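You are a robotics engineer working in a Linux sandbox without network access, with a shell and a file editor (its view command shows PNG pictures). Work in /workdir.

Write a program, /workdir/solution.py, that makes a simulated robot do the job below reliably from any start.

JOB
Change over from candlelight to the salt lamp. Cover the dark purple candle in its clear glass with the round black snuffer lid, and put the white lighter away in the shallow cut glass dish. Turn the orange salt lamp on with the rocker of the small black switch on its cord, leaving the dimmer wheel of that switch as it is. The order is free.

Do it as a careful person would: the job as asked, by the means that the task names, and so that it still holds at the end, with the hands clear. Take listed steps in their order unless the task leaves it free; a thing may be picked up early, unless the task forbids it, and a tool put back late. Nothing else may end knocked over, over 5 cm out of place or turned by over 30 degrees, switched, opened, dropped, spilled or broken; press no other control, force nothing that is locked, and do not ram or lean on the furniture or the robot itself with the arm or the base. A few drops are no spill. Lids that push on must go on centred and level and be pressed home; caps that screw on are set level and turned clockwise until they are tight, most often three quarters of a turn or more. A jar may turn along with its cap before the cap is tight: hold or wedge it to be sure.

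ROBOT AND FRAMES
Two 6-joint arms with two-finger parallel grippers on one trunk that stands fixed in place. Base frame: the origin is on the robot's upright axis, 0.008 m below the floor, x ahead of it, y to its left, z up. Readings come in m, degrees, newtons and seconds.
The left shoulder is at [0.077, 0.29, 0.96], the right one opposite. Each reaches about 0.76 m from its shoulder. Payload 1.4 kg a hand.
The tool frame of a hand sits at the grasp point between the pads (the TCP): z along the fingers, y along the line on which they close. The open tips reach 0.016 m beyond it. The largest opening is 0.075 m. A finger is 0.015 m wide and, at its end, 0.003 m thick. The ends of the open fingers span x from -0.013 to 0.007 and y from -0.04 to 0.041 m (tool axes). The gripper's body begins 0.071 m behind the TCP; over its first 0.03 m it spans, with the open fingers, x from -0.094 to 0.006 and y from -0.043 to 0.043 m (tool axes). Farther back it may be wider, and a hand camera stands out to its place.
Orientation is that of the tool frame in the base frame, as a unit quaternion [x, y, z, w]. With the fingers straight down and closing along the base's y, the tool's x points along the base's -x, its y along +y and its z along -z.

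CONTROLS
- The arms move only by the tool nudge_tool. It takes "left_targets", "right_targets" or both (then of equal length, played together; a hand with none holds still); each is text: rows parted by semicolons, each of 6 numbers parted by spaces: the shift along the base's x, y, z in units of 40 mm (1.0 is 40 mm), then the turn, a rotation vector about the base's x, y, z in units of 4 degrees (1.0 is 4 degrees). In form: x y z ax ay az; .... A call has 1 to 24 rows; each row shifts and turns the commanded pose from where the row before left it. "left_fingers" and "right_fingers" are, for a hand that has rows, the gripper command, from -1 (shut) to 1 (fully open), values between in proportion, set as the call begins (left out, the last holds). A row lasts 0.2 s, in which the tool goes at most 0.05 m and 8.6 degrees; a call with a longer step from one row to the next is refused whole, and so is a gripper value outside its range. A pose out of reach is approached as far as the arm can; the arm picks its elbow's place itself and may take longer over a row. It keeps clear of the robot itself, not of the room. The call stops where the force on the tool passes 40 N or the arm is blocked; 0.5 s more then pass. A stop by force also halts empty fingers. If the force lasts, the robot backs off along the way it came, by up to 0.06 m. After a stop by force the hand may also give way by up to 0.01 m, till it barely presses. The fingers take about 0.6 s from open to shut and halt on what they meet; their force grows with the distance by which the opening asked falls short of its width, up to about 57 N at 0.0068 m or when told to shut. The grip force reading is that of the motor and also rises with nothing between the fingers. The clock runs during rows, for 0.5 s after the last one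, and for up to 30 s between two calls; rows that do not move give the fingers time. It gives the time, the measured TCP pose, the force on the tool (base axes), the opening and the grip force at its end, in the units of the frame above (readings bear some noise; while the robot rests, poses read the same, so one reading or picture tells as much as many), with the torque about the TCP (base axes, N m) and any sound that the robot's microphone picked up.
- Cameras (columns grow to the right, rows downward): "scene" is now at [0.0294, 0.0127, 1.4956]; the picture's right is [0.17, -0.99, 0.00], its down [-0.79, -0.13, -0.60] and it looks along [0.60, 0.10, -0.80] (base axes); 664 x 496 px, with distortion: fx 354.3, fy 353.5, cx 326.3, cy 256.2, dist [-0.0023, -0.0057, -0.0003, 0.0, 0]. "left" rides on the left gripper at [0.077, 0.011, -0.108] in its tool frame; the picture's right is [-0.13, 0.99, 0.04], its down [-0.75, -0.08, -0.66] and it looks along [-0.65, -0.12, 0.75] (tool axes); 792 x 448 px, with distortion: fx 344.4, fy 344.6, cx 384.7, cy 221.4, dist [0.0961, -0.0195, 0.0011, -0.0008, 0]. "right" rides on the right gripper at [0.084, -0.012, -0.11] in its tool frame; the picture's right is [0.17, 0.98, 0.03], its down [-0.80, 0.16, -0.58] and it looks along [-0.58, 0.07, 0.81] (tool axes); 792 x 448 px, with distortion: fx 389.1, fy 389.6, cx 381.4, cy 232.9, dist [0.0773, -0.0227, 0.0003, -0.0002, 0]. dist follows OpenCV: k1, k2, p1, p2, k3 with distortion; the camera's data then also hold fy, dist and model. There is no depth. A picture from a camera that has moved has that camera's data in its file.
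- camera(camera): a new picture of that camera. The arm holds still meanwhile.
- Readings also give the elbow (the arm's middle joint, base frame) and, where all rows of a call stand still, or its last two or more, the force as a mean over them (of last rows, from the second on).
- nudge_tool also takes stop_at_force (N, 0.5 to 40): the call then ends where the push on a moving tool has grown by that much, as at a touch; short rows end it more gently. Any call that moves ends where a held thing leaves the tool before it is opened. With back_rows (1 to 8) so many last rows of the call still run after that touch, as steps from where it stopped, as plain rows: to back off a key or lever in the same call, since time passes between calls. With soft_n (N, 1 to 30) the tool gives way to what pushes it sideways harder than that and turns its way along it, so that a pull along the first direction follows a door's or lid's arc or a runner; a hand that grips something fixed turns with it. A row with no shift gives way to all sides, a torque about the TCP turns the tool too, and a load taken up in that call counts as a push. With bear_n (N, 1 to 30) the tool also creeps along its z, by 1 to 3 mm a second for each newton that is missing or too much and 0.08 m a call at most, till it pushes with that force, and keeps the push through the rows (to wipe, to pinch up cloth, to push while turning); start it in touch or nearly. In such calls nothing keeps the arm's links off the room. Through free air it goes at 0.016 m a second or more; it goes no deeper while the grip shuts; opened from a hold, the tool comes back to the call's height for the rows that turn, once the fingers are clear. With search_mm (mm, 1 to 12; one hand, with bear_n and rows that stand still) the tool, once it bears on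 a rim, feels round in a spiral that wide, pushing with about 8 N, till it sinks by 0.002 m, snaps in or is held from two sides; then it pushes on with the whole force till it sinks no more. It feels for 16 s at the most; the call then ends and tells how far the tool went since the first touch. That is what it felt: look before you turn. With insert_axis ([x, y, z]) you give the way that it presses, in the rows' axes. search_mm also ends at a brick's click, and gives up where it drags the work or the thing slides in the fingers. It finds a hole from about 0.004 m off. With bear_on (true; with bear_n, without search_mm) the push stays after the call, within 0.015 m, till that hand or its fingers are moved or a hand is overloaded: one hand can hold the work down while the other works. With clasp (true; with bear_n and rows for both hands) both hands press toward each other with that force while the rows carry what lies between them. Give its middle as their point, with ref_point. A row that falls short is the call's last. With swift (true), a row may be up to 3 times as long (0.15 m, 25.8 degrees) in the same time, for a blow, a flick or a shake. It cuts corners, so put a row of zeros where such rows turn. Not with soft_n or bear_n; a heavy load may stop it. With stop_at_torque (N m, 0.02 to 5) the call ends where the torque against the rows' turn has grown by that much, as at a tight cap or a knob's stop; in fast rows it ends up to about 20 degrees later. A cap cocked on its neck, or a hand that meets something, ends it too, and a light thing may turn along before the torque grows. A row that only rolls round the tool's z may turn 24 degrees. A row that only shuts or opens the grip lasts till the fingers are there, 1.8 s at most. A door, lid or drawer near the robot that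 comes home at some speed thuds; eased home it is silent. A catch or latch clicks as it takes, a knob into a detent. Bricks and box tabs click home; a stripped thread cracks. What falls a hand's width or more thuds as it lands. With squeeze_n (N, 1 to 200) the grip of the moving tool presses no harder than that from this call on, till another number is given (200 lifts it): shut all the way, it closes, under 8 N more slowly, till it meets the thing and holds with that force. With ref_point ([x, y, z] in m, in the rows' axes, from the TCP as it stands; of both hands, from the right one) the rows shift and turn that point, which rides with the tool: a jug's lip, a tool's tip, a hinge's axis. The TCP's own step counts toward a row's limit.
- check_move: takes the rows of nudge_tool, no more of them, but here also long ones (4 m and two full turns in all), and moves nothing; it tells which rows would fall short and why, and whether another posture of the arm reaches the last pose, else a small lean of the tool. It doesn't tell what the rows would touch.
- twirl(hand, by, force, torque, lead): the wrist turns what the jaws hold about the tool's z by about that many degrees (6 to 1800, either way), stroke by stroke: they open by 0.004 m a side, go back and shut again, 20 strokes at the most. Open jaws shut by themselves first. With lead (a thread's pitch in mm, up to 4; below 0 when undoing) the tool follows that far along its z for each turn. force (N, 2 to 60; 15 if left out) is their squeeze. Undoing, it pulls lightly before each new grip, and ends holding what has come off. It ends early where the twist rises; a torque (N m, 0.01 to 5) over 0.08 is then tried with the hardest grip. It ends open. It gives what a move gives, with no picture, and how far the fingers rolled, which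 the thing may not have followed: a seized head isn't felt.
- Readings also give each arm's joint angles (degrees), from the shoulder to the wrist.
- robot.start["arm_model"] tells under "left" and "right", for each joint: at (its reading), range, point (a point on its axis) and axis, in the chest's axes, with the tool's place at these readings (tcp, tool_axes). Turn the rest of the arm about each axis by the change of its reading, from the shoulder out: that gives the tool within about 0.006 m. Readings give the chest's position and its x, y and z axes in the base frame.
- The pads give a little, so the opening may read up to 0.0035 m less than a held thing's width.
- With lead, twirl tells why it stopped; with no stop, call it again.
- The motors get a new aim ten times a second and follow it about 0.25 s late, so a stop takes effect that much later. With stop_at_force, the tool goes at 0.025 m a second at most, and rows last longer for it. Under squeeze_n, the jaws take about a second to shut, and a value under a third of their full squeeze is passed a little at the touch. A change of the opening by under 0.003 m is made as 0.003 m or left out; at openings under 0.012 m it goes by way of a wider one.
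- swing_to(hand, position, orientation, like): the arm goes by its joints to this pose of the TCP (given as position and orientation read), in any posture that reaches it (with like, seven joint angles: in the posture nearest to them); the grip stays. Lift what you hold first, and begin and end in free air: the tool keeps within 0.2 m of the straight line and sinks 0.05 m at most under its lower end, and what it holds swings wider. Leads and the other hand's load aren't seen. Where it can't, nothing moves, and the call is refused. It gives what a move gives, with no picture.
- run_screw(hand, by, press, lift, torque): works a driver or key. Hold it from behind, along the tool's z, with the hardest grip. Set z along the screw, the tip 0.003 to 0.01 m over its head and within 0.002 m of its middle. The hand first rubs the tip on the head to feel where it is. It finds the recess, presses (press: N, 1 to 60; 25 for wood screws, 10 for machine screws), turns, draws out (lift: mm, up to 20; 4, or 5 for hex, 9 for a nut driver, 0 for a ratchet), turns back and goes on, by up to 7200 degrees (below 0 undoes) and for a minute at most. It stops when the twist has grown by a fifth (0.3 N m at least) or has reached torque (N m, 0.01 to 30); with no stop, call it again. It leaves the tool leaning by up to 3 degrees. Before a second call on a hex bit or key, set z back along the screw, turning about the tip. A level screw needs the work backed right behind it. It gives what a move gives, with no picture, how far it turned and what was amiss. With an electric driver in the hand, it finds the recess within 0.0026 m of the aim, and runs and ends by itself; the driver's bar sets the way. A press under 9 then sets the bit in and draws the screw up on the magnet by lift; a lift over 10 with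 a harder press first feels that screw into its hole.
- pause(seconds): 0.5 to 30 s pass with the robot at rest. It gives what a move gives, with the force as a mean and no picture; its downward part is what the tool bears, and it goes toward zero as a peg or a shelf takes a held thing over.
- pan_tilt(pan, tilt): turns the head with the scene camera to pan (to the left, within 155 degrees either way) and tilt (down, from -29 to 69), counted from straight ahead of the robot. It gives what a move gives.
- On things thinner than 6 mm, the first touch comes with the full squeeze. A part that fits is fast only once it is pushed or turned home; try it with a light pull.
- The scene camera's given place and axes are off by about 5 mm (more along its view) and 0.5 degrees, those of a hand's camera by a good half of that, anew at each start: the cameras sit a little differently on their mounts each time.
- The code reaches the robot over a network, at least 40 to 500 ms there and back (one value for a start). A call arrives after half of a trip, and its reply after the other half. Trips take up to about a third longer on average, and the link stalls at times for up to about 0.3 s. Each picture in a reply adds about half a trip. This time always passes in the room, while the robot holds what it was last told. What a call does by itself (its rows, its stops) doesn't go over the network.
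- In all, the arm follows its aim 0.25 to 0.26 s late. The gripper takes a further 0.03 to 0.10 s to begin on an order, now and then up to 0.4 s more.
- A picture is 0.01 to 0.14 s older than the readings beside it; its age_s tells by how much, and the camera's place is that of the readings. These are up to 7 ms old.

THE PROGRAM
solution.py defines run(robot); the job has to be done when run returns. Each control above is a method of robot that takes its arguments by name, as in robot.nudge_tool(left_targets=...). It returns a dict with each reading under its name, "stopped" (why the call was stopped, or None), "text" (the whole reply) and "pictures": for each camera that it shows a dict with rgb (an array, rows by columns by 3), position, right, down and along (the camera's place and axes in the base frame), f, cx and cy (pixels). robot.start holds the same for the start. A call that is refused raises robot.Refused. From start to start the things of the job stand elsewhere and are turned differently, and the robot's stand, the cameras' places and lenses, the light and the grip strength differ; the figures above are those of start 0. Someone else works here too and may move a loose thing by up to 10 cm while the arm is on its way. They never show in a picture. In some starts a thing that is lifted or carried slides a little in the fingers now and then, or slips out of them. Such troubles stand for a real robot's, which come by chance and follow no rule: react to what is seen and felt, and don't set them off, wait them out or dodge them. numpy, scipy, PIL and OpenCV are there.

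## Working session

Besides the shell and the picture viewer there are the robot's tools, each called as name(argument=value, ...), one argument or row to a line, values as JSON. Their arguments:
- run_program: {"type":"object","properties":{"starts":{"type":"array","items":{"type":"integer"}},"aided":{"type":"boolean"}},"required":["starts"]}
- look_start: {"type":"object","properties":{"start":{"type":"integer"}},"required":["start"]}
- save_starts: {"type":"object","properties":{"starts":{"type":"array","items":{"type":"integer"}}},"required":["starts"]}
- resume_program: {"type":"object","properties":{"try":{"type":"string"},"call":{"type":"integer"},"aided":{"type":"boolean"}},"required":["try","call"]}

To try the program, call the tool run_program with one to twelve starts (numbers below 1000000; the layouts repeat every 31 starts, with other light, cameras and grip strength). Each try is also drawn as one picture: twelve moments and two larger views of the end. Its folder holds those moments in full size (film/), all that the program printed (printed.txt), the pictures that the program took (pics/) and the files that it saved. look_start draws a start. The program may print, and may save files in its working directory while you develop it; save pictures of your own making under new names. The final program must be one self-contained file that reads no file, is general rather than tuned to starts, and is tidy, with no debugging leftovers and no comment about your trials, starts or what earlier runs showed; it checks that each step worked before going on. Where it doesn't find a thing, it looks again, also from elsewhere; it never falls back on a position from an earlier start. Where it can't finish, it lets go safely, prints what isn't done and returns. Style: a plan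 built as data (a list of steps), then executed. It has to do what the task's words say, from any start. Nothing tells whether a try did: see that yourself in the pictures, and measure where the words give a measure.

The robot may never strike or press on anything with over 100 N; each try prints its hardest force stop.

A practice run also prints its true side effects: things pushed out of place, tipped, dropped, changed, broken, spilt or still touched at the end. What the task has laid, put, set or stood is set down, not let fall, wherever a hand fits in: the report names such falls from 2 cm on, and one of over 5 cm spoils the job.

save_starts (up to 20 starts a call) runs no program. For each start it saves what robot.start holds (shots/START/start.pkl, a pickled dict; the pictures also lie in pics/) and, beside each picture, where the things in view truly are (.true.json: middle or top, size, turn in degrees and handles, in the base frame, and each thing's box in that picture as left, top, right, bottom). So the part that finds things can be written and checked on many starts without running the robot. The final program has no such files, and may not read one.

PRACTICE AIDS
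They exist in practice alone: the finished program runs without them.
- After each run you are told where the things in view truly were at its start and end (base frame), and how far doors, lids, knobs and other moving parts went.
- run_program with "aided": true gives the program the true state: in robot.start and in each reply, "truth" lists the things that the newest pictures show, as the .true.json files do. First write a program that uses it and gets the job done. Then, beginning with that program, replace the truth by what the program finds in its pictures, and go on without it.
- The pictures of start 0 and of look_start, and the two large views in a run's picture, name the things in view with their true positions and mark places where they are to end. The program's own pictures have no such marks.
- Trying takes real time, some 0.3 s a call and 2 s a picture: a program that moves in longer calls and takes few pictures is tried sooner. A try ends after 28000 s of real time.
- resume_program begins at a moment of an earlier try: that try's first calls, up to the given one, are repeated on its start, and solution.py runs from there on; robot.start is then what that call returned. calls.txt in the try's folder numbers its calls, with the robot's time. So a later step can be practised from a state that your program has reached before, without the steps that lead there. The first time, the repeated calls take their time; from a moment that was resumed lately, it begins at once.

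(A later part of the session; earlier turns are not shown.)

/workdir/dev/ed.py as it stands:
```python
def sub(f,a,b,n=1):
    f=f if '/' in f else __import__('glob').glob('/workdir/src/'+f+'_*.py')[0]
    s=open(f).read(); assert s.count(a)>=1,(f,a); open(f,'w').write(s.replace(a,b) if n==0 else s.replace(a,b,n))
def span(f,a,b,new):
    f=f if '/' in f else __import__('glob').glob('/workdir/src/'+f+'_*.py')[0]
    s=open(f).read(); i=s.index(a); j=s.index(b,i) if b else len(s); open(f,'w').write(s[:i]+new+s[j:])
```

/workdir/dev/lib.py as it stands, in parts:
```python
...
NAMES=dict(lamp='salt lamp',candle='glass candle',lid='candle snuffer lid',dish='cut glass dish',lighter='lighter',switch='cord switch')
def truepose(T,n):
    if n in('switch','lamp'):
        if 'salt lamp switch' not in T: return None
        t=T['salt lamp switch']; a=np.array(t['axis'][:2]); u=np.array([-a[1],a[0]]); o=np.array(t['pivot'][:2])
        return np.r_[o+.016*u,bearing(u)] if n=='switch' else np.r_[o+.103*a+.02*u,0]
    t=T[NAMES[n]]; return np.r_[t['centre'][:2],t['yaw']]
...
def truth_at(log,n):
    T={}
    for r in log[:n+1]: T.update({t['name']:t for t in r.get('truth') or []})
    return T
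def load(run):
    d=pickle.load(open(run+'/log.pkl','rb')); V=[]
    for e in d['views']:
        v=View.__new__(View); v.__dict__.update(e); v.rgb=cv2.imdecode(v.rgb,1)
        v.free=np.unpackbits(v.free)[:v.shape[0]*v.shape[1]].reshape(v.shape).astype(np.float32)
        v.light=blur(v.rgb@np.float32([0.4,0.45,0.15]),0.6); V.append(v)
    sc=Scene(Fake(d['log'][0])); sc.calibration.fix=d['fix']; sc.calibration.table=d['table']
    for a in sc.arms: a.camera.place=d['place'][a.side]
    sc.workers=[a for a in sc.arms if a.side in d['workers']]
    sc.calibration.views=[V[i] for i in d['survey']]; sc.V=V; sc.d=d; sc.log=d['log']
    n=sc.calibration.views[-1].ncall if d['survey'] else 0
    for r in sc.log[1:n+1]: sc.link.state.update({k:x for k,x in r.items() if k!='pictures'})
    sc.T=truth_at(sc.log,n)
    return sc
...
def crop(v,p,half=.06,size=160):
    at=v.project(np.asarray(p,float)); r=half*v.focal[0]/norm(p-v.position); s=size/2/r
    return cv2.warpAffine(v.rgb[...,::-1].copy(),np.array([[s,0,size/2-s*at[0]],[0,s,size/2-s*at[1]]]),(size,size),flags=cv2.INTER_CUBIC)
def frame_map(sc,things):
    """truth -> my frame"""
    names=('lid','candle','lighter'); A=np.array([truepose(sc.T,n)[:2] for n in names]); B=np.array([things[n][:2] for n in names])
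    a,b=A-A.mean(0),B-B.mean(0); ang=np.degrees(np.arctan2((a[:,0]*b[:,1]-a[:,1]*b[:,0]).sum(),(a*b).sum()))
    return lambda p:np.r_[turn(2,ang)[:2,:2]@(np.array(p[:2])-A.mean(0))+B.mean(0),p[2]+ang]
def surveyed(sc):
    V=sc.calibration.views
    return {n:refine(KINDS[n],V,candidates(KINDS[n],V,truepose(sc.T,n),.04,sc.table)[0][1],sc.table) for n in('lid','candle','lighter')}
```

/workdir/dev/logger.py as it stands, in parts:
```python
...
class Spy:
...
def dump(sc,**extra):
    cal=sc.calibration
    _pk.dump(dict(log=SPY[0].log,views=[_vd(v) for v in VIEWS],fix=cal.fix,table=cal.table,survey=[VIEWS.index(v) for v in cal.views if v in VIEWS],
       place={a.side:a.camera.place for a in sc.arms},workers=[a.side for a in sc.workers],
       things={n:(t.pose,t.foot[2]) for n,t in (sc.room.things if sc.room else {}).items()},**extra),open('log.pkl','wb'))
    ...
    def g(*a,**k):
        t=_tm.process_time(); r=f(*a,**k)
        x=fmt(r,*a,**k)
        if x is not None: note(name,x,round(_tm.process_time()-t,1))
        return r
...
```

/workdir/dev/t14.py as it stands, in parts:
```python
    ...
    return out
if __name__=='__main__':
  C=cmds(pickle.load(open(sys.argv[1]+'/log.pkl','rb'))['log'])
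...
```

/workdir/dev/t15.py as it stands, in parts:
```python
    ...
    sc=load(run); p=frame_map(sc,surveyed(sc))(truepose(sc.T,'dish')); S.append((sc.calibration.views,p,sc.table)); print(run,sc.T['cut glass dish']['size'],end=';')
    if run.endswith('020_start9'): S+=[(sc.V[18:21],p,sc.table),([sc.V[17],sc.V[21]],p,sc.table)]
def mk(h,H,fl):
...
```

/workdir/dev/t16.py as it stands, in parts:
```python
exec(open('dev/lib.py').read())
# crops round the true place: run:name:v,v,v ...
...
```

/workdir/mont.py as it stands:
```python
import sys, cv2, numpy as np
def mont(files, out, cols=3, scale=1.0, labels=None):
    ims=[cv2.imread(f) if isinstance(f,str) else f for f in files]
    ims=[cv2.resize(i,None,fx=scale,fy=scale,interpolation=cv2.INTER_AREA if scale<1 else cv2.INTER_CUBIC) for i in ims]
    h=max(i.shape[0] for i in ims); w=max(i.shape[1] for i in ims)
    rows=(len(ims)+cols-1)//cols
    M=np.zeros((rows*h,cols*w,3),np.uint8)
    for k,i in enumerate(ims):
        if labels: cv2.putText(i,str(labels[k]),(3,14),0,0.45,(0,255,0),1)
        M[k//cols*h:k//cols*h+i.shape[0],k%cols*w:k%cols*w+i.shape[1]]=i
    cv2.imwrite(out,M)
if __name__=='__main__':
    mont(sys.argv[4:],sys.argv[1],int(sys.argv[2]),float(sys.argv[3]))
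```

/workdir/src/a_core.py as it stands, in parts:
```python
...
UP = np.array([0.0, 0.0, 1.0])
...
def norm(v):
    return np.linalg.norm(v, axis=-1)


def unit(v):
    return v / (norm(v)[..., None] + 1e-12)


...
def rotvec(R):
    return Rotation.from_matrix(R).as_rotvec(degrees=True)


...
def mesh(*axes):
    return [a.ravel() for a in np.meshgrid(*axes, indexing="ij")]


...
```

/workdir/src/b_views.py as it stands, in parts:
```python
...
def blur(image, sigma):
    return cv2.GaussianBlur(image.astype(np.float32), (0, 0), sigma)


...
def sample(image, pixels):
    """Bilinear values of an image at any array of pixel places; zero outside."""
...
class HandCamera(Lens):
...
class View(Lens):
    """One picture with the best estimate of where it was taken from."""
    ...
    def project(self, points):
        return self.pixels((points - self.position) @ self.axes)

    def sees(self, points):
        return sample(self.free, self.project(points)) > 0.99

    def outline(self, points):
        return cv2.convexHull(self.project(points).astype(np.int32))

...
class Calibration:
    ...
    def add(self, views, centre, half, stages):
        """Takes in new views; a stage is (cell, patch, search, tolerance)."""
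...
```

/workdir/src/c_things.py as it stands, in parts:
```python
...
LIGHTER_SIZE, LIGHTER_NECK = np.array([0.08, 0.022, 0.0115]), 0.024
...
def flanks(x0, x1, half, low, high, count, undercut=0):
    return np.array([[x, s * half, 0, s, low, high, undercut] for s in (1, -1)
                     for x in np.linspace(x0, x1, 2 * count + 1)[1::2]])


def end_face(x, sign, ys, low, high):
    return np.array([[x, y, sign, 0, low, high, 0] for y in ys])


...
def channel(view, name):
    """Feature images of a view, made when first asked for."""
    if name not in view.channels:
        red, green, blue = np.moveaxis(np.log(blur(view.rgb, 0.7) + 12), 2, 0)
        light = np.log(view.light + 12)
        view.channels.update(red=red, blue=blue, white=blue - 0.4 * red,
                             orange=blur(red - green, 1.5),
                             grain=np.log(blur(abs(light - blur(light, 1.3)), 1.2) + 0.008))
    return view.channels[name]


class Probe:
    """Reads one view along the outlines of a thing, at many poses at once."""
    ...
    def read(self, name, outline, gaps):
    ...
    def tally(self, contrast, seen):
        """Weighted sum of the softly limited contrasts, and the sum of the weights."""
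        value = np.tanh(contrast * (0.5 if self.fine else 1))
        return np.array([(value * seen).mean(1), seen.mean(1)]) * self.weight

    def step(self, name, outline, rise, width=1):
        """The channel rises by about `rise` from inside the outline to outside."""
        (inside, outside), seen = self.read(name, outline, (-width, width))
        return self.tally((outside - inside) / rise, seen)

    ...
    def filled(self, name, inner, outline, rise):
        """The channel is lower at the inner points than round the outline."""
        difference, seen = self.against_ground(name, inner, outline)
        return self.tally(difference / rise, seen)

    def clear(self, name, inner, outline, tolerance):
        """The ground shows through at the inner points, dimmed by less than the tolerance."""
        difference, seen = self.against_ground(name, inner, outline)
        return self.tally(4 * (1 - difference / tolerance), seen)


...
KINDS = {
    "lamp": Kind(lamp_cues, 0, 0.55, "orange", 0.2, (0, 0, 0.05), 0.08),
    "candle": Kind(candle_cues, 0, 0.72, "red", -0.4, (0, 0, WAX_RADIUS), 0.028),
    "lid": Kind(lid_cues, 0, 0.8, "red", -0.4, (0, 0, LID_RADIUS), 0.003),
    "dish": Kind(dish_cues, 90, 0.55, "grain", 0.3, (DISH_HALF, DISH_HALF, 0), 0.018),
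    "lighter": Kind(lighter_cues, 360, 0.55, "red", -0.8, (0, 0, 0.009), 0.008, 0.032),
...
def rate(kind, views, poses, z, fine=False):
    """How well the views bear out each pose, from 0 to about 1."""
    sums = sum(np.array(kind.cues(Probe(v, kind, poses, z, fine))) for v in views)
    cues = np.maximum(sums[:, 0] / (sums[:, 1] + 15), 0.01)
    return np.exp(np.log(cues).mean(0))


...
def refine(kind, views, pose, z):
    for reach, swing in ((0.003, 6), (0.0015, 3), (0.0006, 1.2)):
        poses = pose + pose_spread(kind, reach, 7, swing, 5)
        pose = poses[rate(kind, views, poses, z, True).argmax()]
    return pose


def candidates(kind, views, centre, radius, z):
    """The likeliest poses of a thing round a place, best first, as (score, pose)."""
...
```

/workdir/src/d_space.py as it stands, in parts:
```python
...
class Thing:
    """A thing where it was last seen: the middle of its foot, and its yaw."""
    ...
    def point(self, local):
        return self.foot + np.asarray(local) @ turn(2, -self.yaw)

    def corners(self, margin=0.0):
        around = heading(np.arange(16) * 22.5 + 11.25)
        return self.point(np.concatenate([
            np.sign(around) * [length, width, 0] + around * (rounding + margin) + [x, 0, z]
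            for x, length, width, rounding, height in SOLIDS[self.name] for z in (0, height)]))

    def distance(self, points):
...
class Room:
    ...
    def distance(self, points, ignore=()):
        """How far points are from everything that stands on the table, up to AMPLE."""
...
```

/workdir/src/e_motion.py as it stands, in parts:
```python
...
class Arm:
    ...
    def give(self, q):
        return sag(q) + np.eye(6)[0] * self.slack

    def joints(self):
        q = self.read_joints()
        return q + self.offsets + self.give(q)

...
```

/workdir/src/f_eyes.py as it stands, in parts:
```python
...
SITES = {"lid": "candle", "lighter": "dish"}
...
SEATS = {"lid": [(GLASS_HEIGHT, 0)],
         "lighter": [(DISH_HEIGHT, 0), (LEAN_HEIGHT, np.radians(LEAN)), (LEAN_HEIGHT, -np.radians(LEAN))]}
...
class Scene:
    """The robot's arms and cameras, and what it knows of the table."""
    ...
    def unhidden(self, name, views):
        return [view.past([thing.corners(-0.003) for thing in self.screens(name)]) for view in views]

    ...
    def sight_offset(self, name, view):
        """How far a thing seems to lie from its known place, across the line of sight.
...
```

View /workdir/tmp.png

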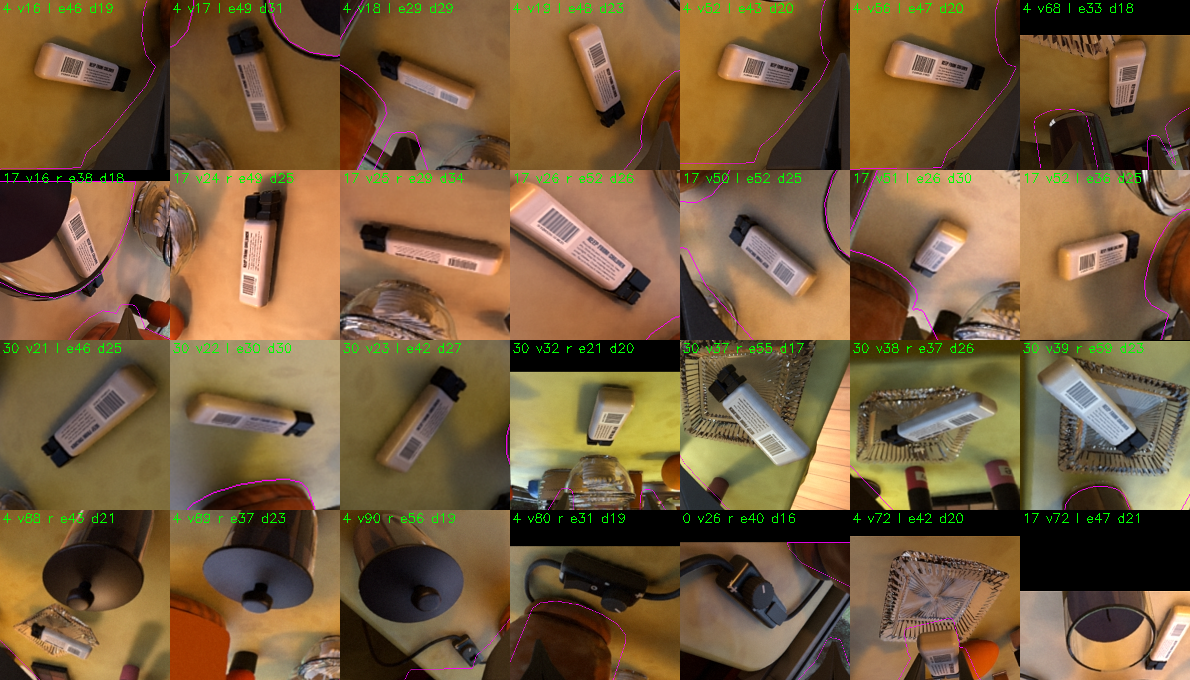

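```bash
cd /workdir && cat > dev/mkset.py <<'E'
exec(open('dev/lib.py').read())
# cases: (run, name, kind 'one'/'multi', view idxs, true pose, z, slope, things)
C=[]
for run in sorted(glob.glob('runs/00[89]_*')+glob.glob('runs/0[2-9]*_*')):
    sc=load(run)
    if not sc.T or not sc.d['survey']: continue
    fm=frame_map(sc,surveyed(sc)); ns=len(sc.d['survey'])+sc.d['survey'][0]
    lamp=Thing('lamp',sc.d['things']['lamp'][0],sc.table)
    def state(k):
        T=truth_at(sc.log,max(sc.V[k].ncall,sc.V[ns-1].ncall)); th={'lamp':lamp}
        for n in('candle','lid','dish','lighter','switch'):
            z=sl=0
            if n in('lid','lighter'):
                t=T[NAMES[n]]; z=t['centre'][2]-sc.T[NAMES[n]]['centre'][2]
                if n=='lighter' and t['tilt']>3: sl=np.radians(t['tilt'])*np.sign(T['lighter button']['centre'][2]-t['centre'][2])
            th[n]=Thing(n,fm(truepose(T,n)),sc.table+z,sl)
        return {n:(t.pose,t.foot[2],t.slope) for n,t in th.items()}
    seen=set()
    for x in sc.d.get('notes',[]):
        if x[2]=='sight_offset': C.append((run,x[3][0],[x[1]],state(x[1])))
        if x[2]=='find' and x[3][2]==3: C.append((run,x[3][0],[x[1]-2,x[1]-1,x[1]],state(x[1])))
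    for n in('candle','lid','dish','lighter','switch'):
        for a in range(sc.d['survey'][0]+1,ns-6,7): C.append((run,n,[a+1,a+3,a+5],state(0)))
pickle.dump(C,open('dev/set.pkl','wb')); print(len(C))
E
cat > dev/ev.py <<'E'
exec(open('dev/lib.py').read())
C=pickle.load(open('dev/set.pkl','rb')); _v={}
def getv(run,ks):
    if run not in _v: _v.clear(); _v[run]=pickle.load(open(run+'/log.pkl','rb'))['views']
    out=[]
    for k in ks:
        v=View.__new__(View); v.__dict__.update(_v[run][k]); v.channels={}; v.rgb=cv2.imdecode(v.rgb,1)
        v.free=np.unpackbits(v.free)[:v.shape[0]*v.shape[1]].reshape(v.shape).astype(np.float32); v.light=blur(v.rgb@np.float32([0.4,0.45,0.15]),0.6); out.append(v)
    return out
def evaluate(name,kinds,neg=True,show=4):
    R={k:dict(one=[],multi=[],seat=[],neg=[],nseat=[]) for k in kinds}
    for run,n,ks,st in C:
        if n!=name or (run.endswith('020_start9') and 30<ks[0]<75): continue
        sc=Scene.__new__(Scene); sc.things={m:Thing(m,*s) for m,s in st.items()}; th=sc.things[n]; table=st['dish'][1]; tag='%s:%d'%(run[5:].replace('_start','/'),ks[-1])
        V0=getv(run,ks)
        for v in V0: channel(v,'red')
        V=sc.unhidden(n,V0); vis=np.mean([v.sees(th.corners()).mean() for v in V]); up=th.foot[2]>table+.004
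        for label,kind in kinds.items():
            KINDS[n]=kind; r=R[label]; k=kind._replace(slope=th.slope)
            if len(ks)==1:
                if vis>.6:
                    KINDS[n]=kind._replace(least=0); o=sc.sight_offset(n,V0[0]); o=np.ones(3)*.005 if o is None else o
                    r['one'].append((rate(k,V,(th.pose+o*[1,1,0])[None],th.foot[2]+o[2])[0],o*1000,tag))
                continue
            if vis>.6:
                c=candidates(k,V,sc.things[SITES[n]].foot if up else th.foot,.03 if up else .06,th.foot[2]); p=refine(k,V,c[0][1],th.foot[2]) if c else th.pose+1
                r['seat' if up else 'multi'].append((rate(k,V,p[None],th.foot[2])[0],(p-th.pose)*[1000,1000,0],tag))
            if neg:
                for key,h,sl,cen,rad in[('neg',0,0,th.foot,.2)]+[('nseat',h,sl,sc.things[SITES[n]].foot,.03) for h,sl in SEATS.get(n,[]) if not up]:
                    k=kind._replace(slope=sl); c=[e for e in candidates(k,V,cen,rad,table+h) if norm(e[1][:2]-th.foot[:2])>.03 and (h or all(t.distance(np.r_[e[1][:2],table])>.005 for t in sc.things.values() if t is not th))]
                    if c: r[key].append((rate(k,V,refine(k,V,c[0][1],table+h)[None],table+h)[0],tag))
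    for label,r in R.items():
        print('##',name,label)
        for key in('one','multi','seat'):
            if r[key]:
                E=np.array([e[1] for e in r[key]]); s=sorted(r[key],key=lambda e:e[0]); g=norm(E)<8
                print(' ',key,len(E),'med %.2f'%np.median([e[0] for e in s]),'rms %.1f'%np.sqrt((E[g]**2).sum(1).mean()),'bias',E[g].mean(0).round(1),'bad',(~g).sum(),'low',' '.join('%.2f@%s'%(e[0],e[2]) for e in s[:show]))
        for key in('neg','nseat'):
            if r[key]: print(' ',key,' '.join('%.2f@%s'%e for e in sorted(r[key])[::-1][:show]))
if __name__=='__main__':
    for n in sys.argv[1:]: evaluate(n,{'now':KINDS[n]})
E
python3 dev/mkset.py; time (python3 dev/ev.py lighter & python3 dev/ev.py lid candle dish switch; wait)
```

```text
291
## lighter now
  one 26 med 0.69 rms 4.2 bias [-0.2  0.7 -1.3] bad 7 low 0.04@021/30:40 0.05@021/30:32 0.11@021/4:60 0.11@021/4:16
  multi 51 med 0.82 rms 2.5 bias [-0.5  0.3  0. ] bad 3 low 0.30@021/4:38 0.45@021/30:23 0.54@021/30:31 0.54@021/4:51
  seat 9 med 0.87 rms 2.6 bias [1.2 0.4 0. ] bad 0 low 0.36@021/30:39 0.56@021/30:48 0.77@021/4:78 0.87@020/20:13
  neg 0.81@008/9:7 0.79@009/46:14 0.77@021/9:20 0.74@021/4:78
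  nseat 0.68@021/17:26 0.65@021/30:27 0.62@021/30:19 0.60@009/30:14
## lid now
  one 10 med 0.91 rms 2.0 bias [-0.1  0.3 -0.3] bad 0 low 0.84@021/30:53 0.85@021/17:71 0.88@021/0:28 0.90@020/9:91
  multi 30 med 0.93 rms 0.8 bias [ 0.2 -0.   0. ] bad 0 low 0.67@020/9:83 0.85@009/50:7 0.89@021/9:7 0.89@020/9:7
  seat 12 med 0.82 rms 1.8 bias [0.9 0.8 0. ] bad 0 low 0.72@021/7:25 0.75@021/4:90 0.76@021/4:97 0.79@020/9:99
  neg 0.80@020/9:83 0.69@021/30:7 0.69@009/30:7 0.69@009/30:14
  nseat 0.44@020/20:7 0.44@008/27:7 0.43@009/50:7 0.42@021/7:7
## candle now
  one 3 med 0.86 rms 2.5 bias [1.4 0.9 0.5] bad 0 low 0.80@020/20:20 0.86@021/7:22 0.96@021/30:54
  multi 29 med 0.91 rms 1.1 bias [0.2 0.1 0. ] bad 0 low 0.84@021/17:75 0.84@008/9:7 0.85@009/50:7 0.86@020/9:7
  neg 0.49@021/17:75 0.48@020/9:14 0.48@008/27:7 0.47@009/20:7
## dish now
  one 10 med 0.89 rms 3.2 bias [0.6 0.1 0.9] bad 1 low 0.78@020/9:21 0.82@021/4:72 0.83@020/9:26 0.86@021/9:17
  multi 28 med 0.90 rms 2.9 bias [-0.5 -1.1  0. ] bad 0 low 0.70@009/79:7 0.80@009/30:7 0.80@009/79:14 0.84@009/24:7
  neg 0.88@021/0:7 0.83@009/24:14 0.78@021/17:7 0.77@021/17:14
## switch now
  one 11 med 0.75 rms 4.7 bias [-1.2  0.2  0.3] bad 2 low 0.03@021/4:80 0.04@021/4:84 0.11@021/7:18 0.13@021/4:82
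  multi 25 med 0.91 rms 2.3 bias [-1.6  0.2  0. ] bad 0 low 0.81@009/24:7 0.84@021/0:14 0.87@021/17:7 0.87@009/46:14
  neg 0.93@021/4:7 0.90@021/30:7 0.87@009/50:7 0.85@021/0:7
real	0m26.367s
user	0m49.718s
sys	0m0.544s
```

```bash
cd /workdir && cat > dev/t17.py <<'E'
exec(open('dev/ev.py').read().split("if __name__")[0])
ims=[]
def flat(v,th,z):
    x,y=np.meshgrid(np.arange(-.055,.055,.0005),np.arange(-.02,.02,.0005)); im=sample(v.rgb,v.project(th.point(np.dstack([x,y,z+th.slope*x]))))[...,::-1].copy()
    for xx in(-.04,0,.02,.03,.04): im[:4,int((xx+.055)/.0005)]=255
    for yy in(-.011,.011): im[int((yy+.02)/.0005),:4]=255
    return im
done=set()
for run,n,ks,st in C:
    if n=='lighter' and len(ks)==3 and (run,ks[0]>8) not in done:
        done.add((run,ks[0]>8)); th=Thing(n,*st[n]); V=getv(run,ks); v=max(V,key=lambda v:v.sees(th.corners()).mean()*-unit(th.foot-v.position)[2]); ims.append(flat(v,th,.0105))
ims=ims[:25]
N=[]
for tag,n in(('008_start9:7','lighter'),('009_start46:14','lighter'),('021_start9:20','lighter'),('021_start4:78','lighter'),('021_start0:7','dish'),('009_start24:14','dish'),('020_start9:83','lid'),('021_start30:7','lid'),('021_start4:7','switch'),('021_start30:7','switch')):
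    run,_,ks,st=[c for c in C if c[0].endswith(tag.split(':')[0]) and c[1]==n and c[2][-1]==int(tag.split(':')[1]) and len(c[2])==3][0]
    sc=Scene.__new__(Scene); sc.things={m:Thing(m,*s) for m,s in st.items()}; V=sc.unhidden(n,getv(run,ks)); th=sc.things[n]; z=st['dish'][1]
    p=np.r_[[e for e in candidates(KINDS[n],V,th.foot,.2,z) if norm(e[1][:2]-th.foot[:2])>.03 and all(t.distance(np.r_[e[1][:2],z])>.005 for t in sc.things.values() if t is not th)][0][1][:2],z+.01]
    print(n,[int(v.sees(p)) for v in V],end=' '); N.append(crop(max(V,key=lambda v:v.sees(p)/norm(p-v.position)),p,.06,110))
cv2.imwrite('tmp.png',np.vstack([np.hstack(ims[i:i+5]) for i in range(0,25,5)]+[np.hstack(N)]))
E
python3 dev/t17.py
```

```text
lighter [0, 0, 0] lighter [0, 0, 0] lighter [0, 0, 0] lighter [0, 0, 0] dish [0, 0, 0] dish [0, 1, 0] lid [0, 1, 0] lid [1, 1, 0] switch [1, 0, 0] switch [1, 0, 0] 
```

View /workdir/tmp.png

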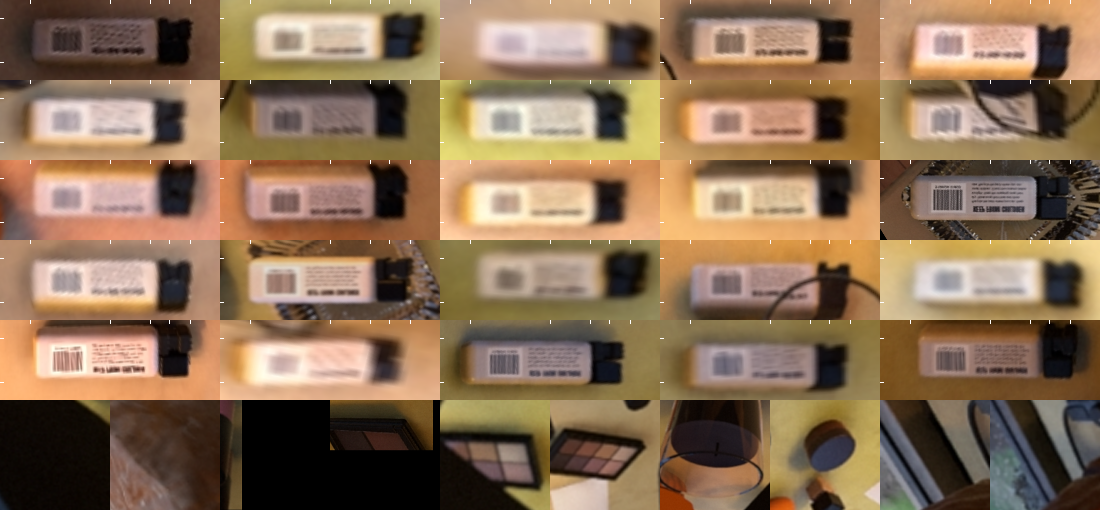

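```bash
cd /workdir && python3 - <<'E'
exec(open('/workdir/dev/ed.py').read())
sub('c','''        """Weighted sum of the softly limited contrasts, and the sum of the weights."""''','''        """Weighted sum of the softly limited contrasts, sum of the weights, and share in view."""''')
sub('c',"return np.array([(value * seen).mean(1), seen.mean(1)]) * self.weight","return (value * seen).mean(1) * self.weight, seen.mean(1) * self.weight, seen.mean(1)")
sub('c',"    return np.exp(np.log(cues).mean(0))","    in_view = sums[:, 2].mean(0) / min(0.55 * len(views), 1.6)\n    return np.exp(np.log(cues).mean(0)) * np.minimum(in_view, 1)")
sub('c',"white=blue - 0.4 * red,","white=blue - 0.4 * red, pale=blue - 0.7 * red, grey=blue - red,")
E
cat > dev/t18.py <<'E'
exec(open('dev/ev.py').read().split("if __name__")[0])
def mk(ch,rise,fill,low=None,hw=.011,fh=False):
    def cues(probe):
        end, half, top = LIGHTER_SIZE * [0.5, 0.5, 0.9]; lo=low or top
        across = (-0.006, 0, 0.006)
        head = np.r_[flanks(LIGHTER_NECK, end, half, 0.002, top, 3), end_face(end, 1, across, 0.002, top)]
        body = np.r_[flanks(-end, LIGHTER_NECK, hw, lo, top, 7), end_face(-end, -1, across, lo, top)]
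        out=[probe.step("red", head, 0.6),probe.step("blue", end_face(LIGHTER_NECK, -1, np.linspace(-.008,.008,5), top, top), 0.6),probe.step(ch, body, -rise)]
        if fill: out.append(probe.filled(fill,flanks(-end,LIGHTER_NECK,.004,top,top,8),body,-.2))
        if fh: out.append(probe.filled("red",flanks(LIGHTER_NECK,end,.004,top,top,2),head,.8))
        return out
    return KINDS['lighter']._replace(cues=cues)
K=[dict(now=KINDS['lighter'],white=mk('white',.2,None),pale=mk('pale',.15,None),grey=mk('grey',.15,None)),dict(paleF=mk('pale',.15,'pale'),paleFF=mk('pale',.15,'pale',fh=True),greyF=mk('grey',.15,'white'),paleF8=mk('pale',.15,'pale',.008))][int(sys.argv[1])]
evaluate('lighter',K,show=3)
E
(python3 dev/t18.py 0 & python3 dev/t18.py 1; wait)
```

```text
## lighter now
  one 26 med 0.69 rms 4.1 bias [ 0.1  0.7 -1.5] bad 7 low 0.02@021/30:40 0.05@021/30:32 0.11@021/4:60
  multi 51 med 0.81 rms 2.5 bias [-0.5  0.3  0. ] bad 3 low 0.30@021/4:38 0.45@021/30:23 0.54@021/30:31
  seat 9 med 0.87 rms 2.6 bias [1.2 0.4 0. ] bad 0 low 0.36@021/30:39 0.56@021/30:48 0.77@021/4:78
  neg 0.65@009/46:14 0.58@021/17:7 0.58@021/9:7
  nseat 0.60@009/30:14 0.57@009/30:14 0.42@021/17:30
## lighter white
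  one 26 med 0.81 rms 3.9 bias [-0.   0.6 -1.5] bad 7 low 0.02@021/30:40 0.05@021/30:32 0.08@021/4:56
  multi 51 med 0.85 rms 3.3 bias [-1.1  0.2  0. ] bad 2 low 0.42@021/4:38 0.43@021/30:35 0.44@021/30:23
  seat 9 med 0.92 rms 2.5 bias [0.4 0.3 0. ] bad 1 low 0.32@021/30:39 0.62@021/30:48 0.80@021/4:78
  neg 0.58@021/30:7 0.57@021/9:7 0.57@021/17:7
  nseat 0.59@009/30:14 0.44@021/17:22 0.43@021/17:22
## lighter pale
  one 26 med 0.80 rms 4.2 bias [-0.2  0.7 -1.9] bad 8 low 0.06@021/30:32 0.07@021/30:40 0.08@021/4:60
  multi 51 med 0.85 rms 3.4 bias [-1.1  0.1  0. ] bad 2 low 0.35@021/30:35 0.40@021/4:38 0.44@021/30:23
  seat 9 med 0.91 rms 2.6 bias [0.4 0.2 0. ] bad 1 low 0.38@021/30:39 0.62@021/30:48 0.78@021/4:78
  neg 0.59@021/17:7 0.59@021/9:7 0.58@009/46:14
  nseat 0.54@009/30:14 0.46@021/17:22 0.43@021/4:23
## lighter grey
  one 26 med 0.78 rms 4.4 bias [-0.1  0.4 -1.9] bad 8 low 0.06@021/30:32 0.08@021/30:40 0.08@021/4:60
  multi 51 med 0.84 rms 3.4 bias [-1.  -0.1  0. ] bad 3 low 0.40@021/4:38 0.46@021/30:23 0.55@021/4:51
  seat 9 med 0.87 rms 2.7 bias [0.5 0.1 0. ] bad 1 low 0.35@021/30:39 0.59@021/30:48 0.75@021/4:78
  neg 0.63@021/7:7 0.60@021/17:7 0.59@021/30:7
  nseat 0.42@009/30:14 0.42@009/30:7 0.41@021/17:22
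## lighter paleF
  one 26 med 0.82 rms 3.9 bias [-0.1  0.6 -1.6] bad 8 low 0.06@021/4:16 0.06@021/4:56 0.07@021/4:60
  multi 51 med 0.88 rms 3.3 bias [-1.1  0.1  0. ] bad 2 low 0.44@021/4:38 0.45@021/30:35 0.47@021/30:23
  seat 9 med 0.92 rms 2.6 bias [0.5 0.2 0. ] bad 1 low 0.41@021/30:39 0.68@021/30:48 0.78@021/4:78
  neg 0.66@021/17:7 0.65@021/9:7 0.64@020/9:7
  nseat 0.58@009/30:14 0.46@021/4:67 0.46@021/0:7
## lighter paleFF
  one 26 med 0.81 rms 4.3 bias [-0.2  0.6 -1.9] bad 8 low 0.08@021/30:40 0.09@021/4:16 0.10@021/4:56
  multi 51 med 0.87 rms 3.4 bias [-1.4  0.1  0. ] bad 2 low 0.47@021/4:38 0.49@021/30:35 0.49@021/30:23
  seat 9 med 0.88 rms 2.5 bias [1.2 0.3 0. ] bad 1 low 0.33@021/30:39 0.64@021/30:48 0.80@021/4:78
  neg 0.71@021/17:7 0.68@020/9:7 0.68@021/9:7
  nseat 0.64@009/30:14 0.57@009/30:14 0.50@021/4:67
## lighter greyF
  one 26 med 0.81 rms 4.1 bias [-0.1  0.5 -1.5] bad 9 low 0.01@021/30:40 0.06@021/4:16 0.06@021/4:56
  multi 51 med 0.87 rms 3.2 bias [-1.  -0.1  0. ] bad 3 low 0.42@021/4:38 0.48@021/30:23 0.61@021/4:19
  seat 9 med 0.88 rms 2.5 bias [0.5 0.2 0. ] bad 0 low 0.43@021/30:39 0.66@021/30:48 0.78@021/4:78
  neg 0.67@021/17:7 0.64@021/9:7 0.62@020/9:7
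  nseat 0.48@021/4:63 0.46@021/0:7 0.44@021/0:7
## lighter paleF8
  one 26 med 0.79 rms 3.9 bias [-0.1  0.7 -1.5] bad 8 low 0.06@021/4:16 0.06@021/4:68 0.06@021/4:56
  multi 51 med 0.87 rms 2.9 bias [-0.8  0.1  0. ] bad 2 low 0.44@021/4:38 0.52@021/30:35 0.58@021/30:23
  seat 9 med 0.91 rms 2.6 bias [0.5 0.3 0. ] bad 1 low 0.45@021/30:39 0.67@021/30:48 0.78@021/4:78
  neg 0.66@021/17:7 0.64@021/9:7 0.64@009/46:14
  nseat 0.59@009/30:14 0.52@021/4:59 0.47@021/0:7
```

```bash
cd /workdir && cat > dev/t19.py <<'E'
exec(open('dev/ev.py').read().split("if __name__")[0])
for run,ks in(('021_start4',[5,7,12,14,16,17,18,19,36,37,38,52,56,60,64,68]),('021_start30',[16,20,21,22,23,24,32,33,34,35,37,38,39])):
  for k in ks:
    st=([c for c in C if c[0].endswith(run) and k in c[2]] or [c for c in C if c[0].endswith(run)][-1:])[0][3]
    sc=Scene.__new__(Scene); sc.things={m:Thing(m,*s) for m,s in st.items()}; v,=sc.unhidden('lighter',getv('runs/'+run,[k])); th=sc.things['lighter']; kind=KINDS['lighter']._replace(slope=th.slope)
    s=unit(th.foot-v.position); a=unit(np.cross(s,UP)); across=np.array([a,np.cross(a,s)]); g=np.stack(mesh(*[np.linspace(-.015,.015,61)]*2),1); o=g@across
    r=rate(kind,[v],th.pose+o*[1,1,0],th.foot[2]+o[:,2],True); i=r.argmax(); p=(th.pose+o[i]*[1,1,0])[None]
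    cues=np.array(kind.cues(Probe(v,kind,p,th.foot[2]+o[i,2],False)))
    print(run[9:],k,v.camera[0],v.joints.round().astype(int),(g[i]*1000).round(1),'%.2f'%r[i],(cues[:,0,0]/(cues[:,1,0]+1)).round(2))
E
python3 dev/t19.py; python3 - <<'E'
import pickle
d=pickle.load(open('/workdir/runs/021_start4/log.pkl','rb')); print({k:v.round(3).tolist() for k,v in d['fix'].items()}, d['table'])
E
ls runs/021_start4/pics | head -5; cat runs/021_start4/pics/$(ls runs/021_start4/pics | grep json | sed -n 12p) | head -c 500
```

```text
4 5 l [-15   9  84  70 -27 -26] [ 0. -2.] 0.59 [0.88 0.99 0.87]
4 7 l [-51  22  77  48  34  58] [-0.5 -1.5] 0.63 [0.97 0.99 0.89]
4 12 r [ 16   6  85  68   2 -12] [ 1.  -3.5] 0.50 [0.76 0.92 0.88]
4 14 r [ 15  -6 107  46  23  81] [ 1. -1.] 0.48 [0.7  0.93 0.94]
4 16 l [-28  77  39   1 -18 100] [-11.5  -1. ] 0.71 [0.6 1.  1. ]
4 17 l [-33  57  52  13  -2 -91] [ 1.5 -2. ] 0.60 [0.94 0.96 0.96]
4 18 l [-30  49  68  17   0 -41] [-0.5 -3.5] 0.58 [0.96 0.96 0.77]
4 19 l [-39  70  41  13  19  68] [-5.5  1. ] 0.64 [0.95 0.98 0.67]
4 36 l [-20  52  53  50   9 -82] [-15. -15.] 0.00 [0. 0. 0.]
4 37 l [-32  55  56  42  24  63] [ 0.  -3.5] 0.64 [0.9  0.99 0.83]
4 38 l [-26  66  32  41   6  97] [-13.5   1.5] 0.68 [0.79 0.99 0.99]
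4 52 l [-28  78  38   1 -19 100] [-12.5  -1. ] 0.72 [0.63 1.   1.  ]
4 56 l [-28  79  34   4 -19 100] [-13.5  -0.5] 0.74 [0.63 1.   1.  ]
4 60 l [-27  80  33   4 -24  88] [-15.   0.] 0.66 [0.59 0.99 1.  ]
4 64 l [-28  79  33  11  -6 -58] [-3.   7.5] 0.47 [0.9  0.95 0.73]
4 68 l [-29  72  32  35 -22  46] [-13.5   3.5] 0.60 [0.51 0.99 0.77]
30 16 l [-19  74  34  19  -6 -50] [-2. -5.] 0.25 [0.51 0.94 0.58]
30 20 l [-23  75  34  20   3 -98] [-0.5 -4.5] 0.49 [0.8  0.99 0.51]
30 21 l [-23  67  41   6 -14 -71] [ 0.  -2.5] 0.48 [0.77 0.96 0.46]
30 22 l [-27  62  37  40  23   5] [-2.5 -5. ] 0.49 [0.93 0.93 0.48]
30 23 l [-28  60  54   1   6  73] [-2.5 -3. ] 0.67 [0.98 0.99 0.86]
30 24 r [14 75 33 25 22 37] [-4.5 -2.5] 0.52 [0.96 0.94 0.89]
30 32 r [ 17  76  25  32  12 -11] [-7.  -0.5] 0.49 [0.58 0.98 0.78]
30 33 r [ 20  70  41  20   2 -87] [-4. -1.] 0.56 [0.96 0.99 0.94]
30 34 r [ 27  52  43  61 -12 -20] [-1.5 -1. ] 0.51 [0.67 0.97 0.72]
30 35 r [12 76 29 22 16 73] [-3.5 -7.5] 0.63 [0.82 0.95 0.93]
30 37 r [ 37  54  62  30   6 -81] [ 7.5 -3. ] 0.58 [0.85 0.99 0.7 ]
30 38 r [ 25  49  57  57  -5 -11] [ 3.  -2.5] 0.44 [0.75 0.99 0.78]
30 39 r [33 62 29 64  4 57] [-2. -6.] 0.59 [0.73 0.97 0.94]
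{'left': [0.235, 0.555, 0.399, 3.508, -0.312, 0.961, 0.009, -0.003, -0.001, -0.002, 0.001, -0.0, -0.22, -0.292, -0.034], 'right': [-0.089, 0.964, -0.424, -2.851, 1.213, 1.863, -0.019, -0.004, 0.004, -0.002, 0.003, -0.008, -0.236, 0.084, 0.095], 'scene': [0.0, 0.0, 0.0, 0.0, 0.0, 0.0, 0.0, 0.0, 0.0, -0.001, -0.0, 0.002, -0.655, 0.305, -0.567]} 0.7469871488864271
000_left.json
000_left.png
000_right.json
000_right.png
000_scene.json
{"position": [0.4846, 0.0563, 1.2028], "right": [0.5209, -0.7371, 0.4304], "down": [-0.8473, -0.5075, 0.1564], "along": [0.1032, -0.4461, -0.889], "f": 404.3, "cx": 398.9, "cy": 236.4, "fy": 404.5, "dist": [0.0527, 0.0043, -0.0008, 0.0003, 0], "model": "radial", "age_s": 0.018}
```

```bash
cd /workdir && cat > dev/t20.py <<'E'
exec(open('dev/lib.py').read())
sc=load('runs/021_start4'); th={}
for x in sc.d['notes']:
    if x[2]=='find' and x[3][1] is not None: th.setdefault(x[3][0],Thing(x[3][0],x[3][1][[0,1,3]],x[3][1][2]))
ims=[]
for k in(16,17,19,37,38,60):
    v=sc.V[k]; r=sc.log[v.ncall-1]; s=v.camera; cam=HandCamera(sc.log[0],s); R=Rotation.from_quat(r[s+'_orientation']).as_matrix()
    print(k,((r[s+'_position']+R@cam.place-v.given[0])*1000).round(1),rotvec(v.given[1]@(R@cam.axes).T).round(2),r[s+'_force'],r['t'],sc.log[v.ncall].get('t'),[x[3][2] for x in sc.d['notes'] if x[0]==v.ncall-1 and x[2]=='follow'])
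    if k in(16,17,37,38):
        im=v.rgb[...,::-1].copy()
        for t in th.values():
            if ((t.corners()-v.position)@v.axes)[:,2].min()>.01: cv2.polylines(im,[v.outline(t.corners())],True,(0,255,0))
        ims.append(cv2.resize(im,(594,336),interpolation=cv2.INTER_AREA))
cv2.imwrite('tmp.png',np.vstack([np.hstack(ims[i:i+2]) for i in range(0,len(ims),2)]))
E
python3 dev/t20.py
```

```text
16 [0.  0.2 0.4] [ 0.06 -0.01 -0.02] [3.1, -0.6, 0.0] 105.3 None [array([1.8, 7. , 4. ])]
17 [0.1 0.  0.3] [ 0.09 -0.03 -0.06] [6.7, -4.5, -0.2] 114.4 None [array([ 2.2,  1.2, -8.3])]
19 [ 0.2 -0.   0.2] [-0.05  0.   -0.03] [-2.3, 2.1, 1.4] 123.0 None [array([2.1, 4.6, 5.7])]
37 [0.1 0.2 0. ] [ 0.02 -0.04 -0.06] [1.2, -1.2, 1.0] 224.0 None [array([ 1.6, -0.3,  4.6])]
38 [ 0.  -0.  -0.1] [-0.05 -0.03 -0.07] [-7.5, 2.0, -1.2] 226.6 None [array([-1.8, -4. ,  5.5])]
60 [0.1 0.  0.5] [-0.11 -0.05 -0.04] [1.9, -0.5, 0.9] 373.0 None [array([ 0.5, -3.9,  5.8])]
```

View /workdir/tmp.png

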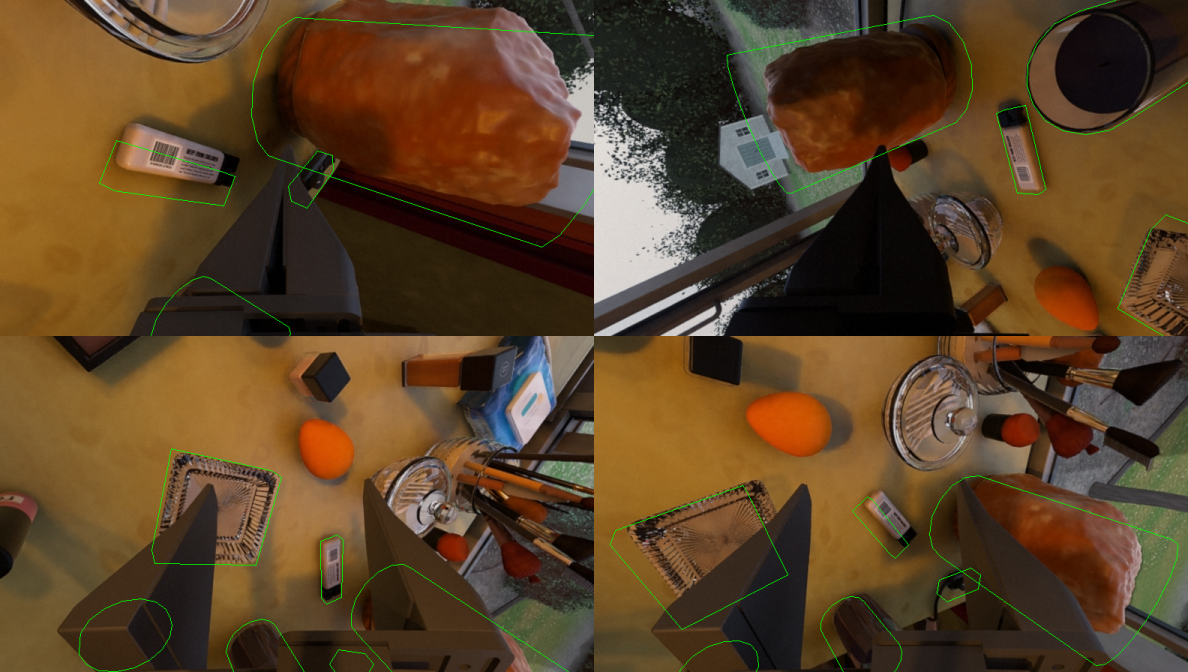

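```bash
cd /workdir && cat > dev/t21.py <<'E'
exec(open('dev/lib.py').read())
run,side=sys.argv[1:3]; sc=load('runs/'+run); cal=sc.calibration; old=cal.fix[side].copy()
ks=[k for k,v in enumerate(sc.V) if v.camera==side]; ks=ks[:7]+[k for k in map(int,sys.argv[3].split(',')) if k in ks]
PLAY_SPREAD=np.array([.6,.2,.2,.4,.6,.6]); cal.views=[]; V=[sc.V[1]]+[sc.V[k] for k in ks]; cen=np.r_[truepose(sc.T,'candle')[:2]+[.05,.07],sc.table]
t=time.time(); cal.add(V,cen,.3,[(0.002,12,12,0.003),(0.002,10,8,0.002),(0.001,12,6,0.0008)]); print(time.time()-t,cal.table-sc.d['table'],(cal.fix[side]-old).round(3))
for k,v,s in zip(ks,V[1:],cal.support[1:]):
    y=[(1 if side=='right' else -1)*r[side+'_joint angles'][0] for r in sc.log[:v.ncall] if side+'_targets' in r['args']][-2:]
    print(k,v.joints.round().astype(int),'dy%.0f'%(y[1]-y[0]),'slack%.2f'%v.give[0],(v.play+np.eye(6)[0]*v.give[0]).round(2),s)
E
python3 dev/t21.py 021_start4 left 16,17,18,19,20,21,22,23,36,37,38,49,50,51,52,56,60,64,68,72
```

```text
13.308339834213257 -0.007159519682731763 [-0.611  1.941 -2.052  0.883 -0.323 -0.702 -0.007  0.006 -0.001 -0.     0.001  0.002  0.288 -0.263 -0.246]
2 [-36   5  51  76  -7 -99] dy-115 slack0.15 [ 0.18 -0.05 -0.03 -0.02  0.29  0.18] 449
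3 [-45  19  65  78  -3 -93] dy-10 slack0.15 [ 0.31 -0.08 -0.06 -0.17 -0.04  0.24] 340
4 [-51 -23 111  55   4 -65] dy-6 slack0.15 [ 0.54  0.12  0.09 -0.1  -0.38 -0.24] 246
5 [-15   9  84  70 -27 -26] dy36 slack-0.15 [ 0.12 -0.07 -0.    0.03  0.23  0.07] 362
6 [ -9  27  55  76 -15  25] dy6 slack-0.15 [ 0.05 -0.13 -0.07 -0.03  0.24  0.06] 250
7 [-51  22  77  48  34  58] dy-42 slack0.15 [ 0.25 -0.1  -0.09 -0.22 -0.2   0.31] 320
8 [-46  34  53  63  24  96] dy4 slack-0.15 [-0.28 -0.17 -0.15 -0.37  0.27  0.2 ] 315
16 [-28  77  39   1 -18 100] dy-0 slack0.15 [0.01 0.1  0.04 0.07 0.11 0.11] 160
17 [-33  57  52  13  -2 -91] dy-1 slack0.15 [ 0.16 -0.04 -0.06 -0.21  0.04  0.05] 75
18 [-30  49  68  17   0 -41] dy2 slack-0.15 [-0.12  0.   -0.03 -0.08  0.16  0.07] 58
19 [-39  70  41  13  19  68] dy-8 slack0.15 [ 0.08 -0.05 -0.04 -0.06  0.06 -0.16] 138
20 [-30  62  43  63 -16  64] dy8 slack-0.15 [-0.24 -0.02 -0.02  0.03 -0.09 -0.37] 128
21 [-30  37  78  59   5 -96] dy0 slack-0.15 [-0.2   0.02 -0.02 -0.23 -0.43  0.12] 190
22 [-22  32  68  58 -34 -16] dy8 slack-0.15 [-0.07 -0.06 -0.08 -0.2   0.39 -0.16] 308
23 [-39  35  99  -2  18  60] dy-17 slack0.15 [ 0.21 -0.08 -0.08 -0.06  0.23 -0.11] 225
36 [-20  52  53  50   9 -82] dy-5 slack0.15 [ 0.08  0.13  0.03 -0.21 -0.26  0.05] 76
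37 [-32  55  56  42  24  63] dy-1 slack0.15 [ 0.17 -0.12 -0.12 -0.24  0.16 -0.31] 173
38 [-26  66  32  41   6  97] dy6 slack-0.15 [-0.28  0.08  0.11  0.44 -0.53  0.04] 145
52 [-28  78  38   1 -19 100] dy-0 slack0.15 [0.   0.12 0.06 0.1  0.09 0.12] 129
56 [-28  79  34   4 -19 100] dy15 slack-0.15 [-0.19  0.08  0.11  0.33 -0.22  0.07] 140
60 [-27  80  33   4 -24  88] dy15 slack-0.15 [-0.36  0.16  0.13  0.36  0.05 -0.16] 93
64 [-28  79  33  11  -6 -58] dy0 slack-0.15 [0.17 0.01 0.02 0.05 0.07 0.05] 5
68 [-29  72  32  35 -22  46] dy12 slack-0.15 [-0.57  0.15  0.16  0.52 -0.12 -0.01] 14
72 [-33  63  40  51  24 -24] dy-5 slack0.15 [-0.16  0.02  0.07  0.34 -0.14 -0.19] 26
```

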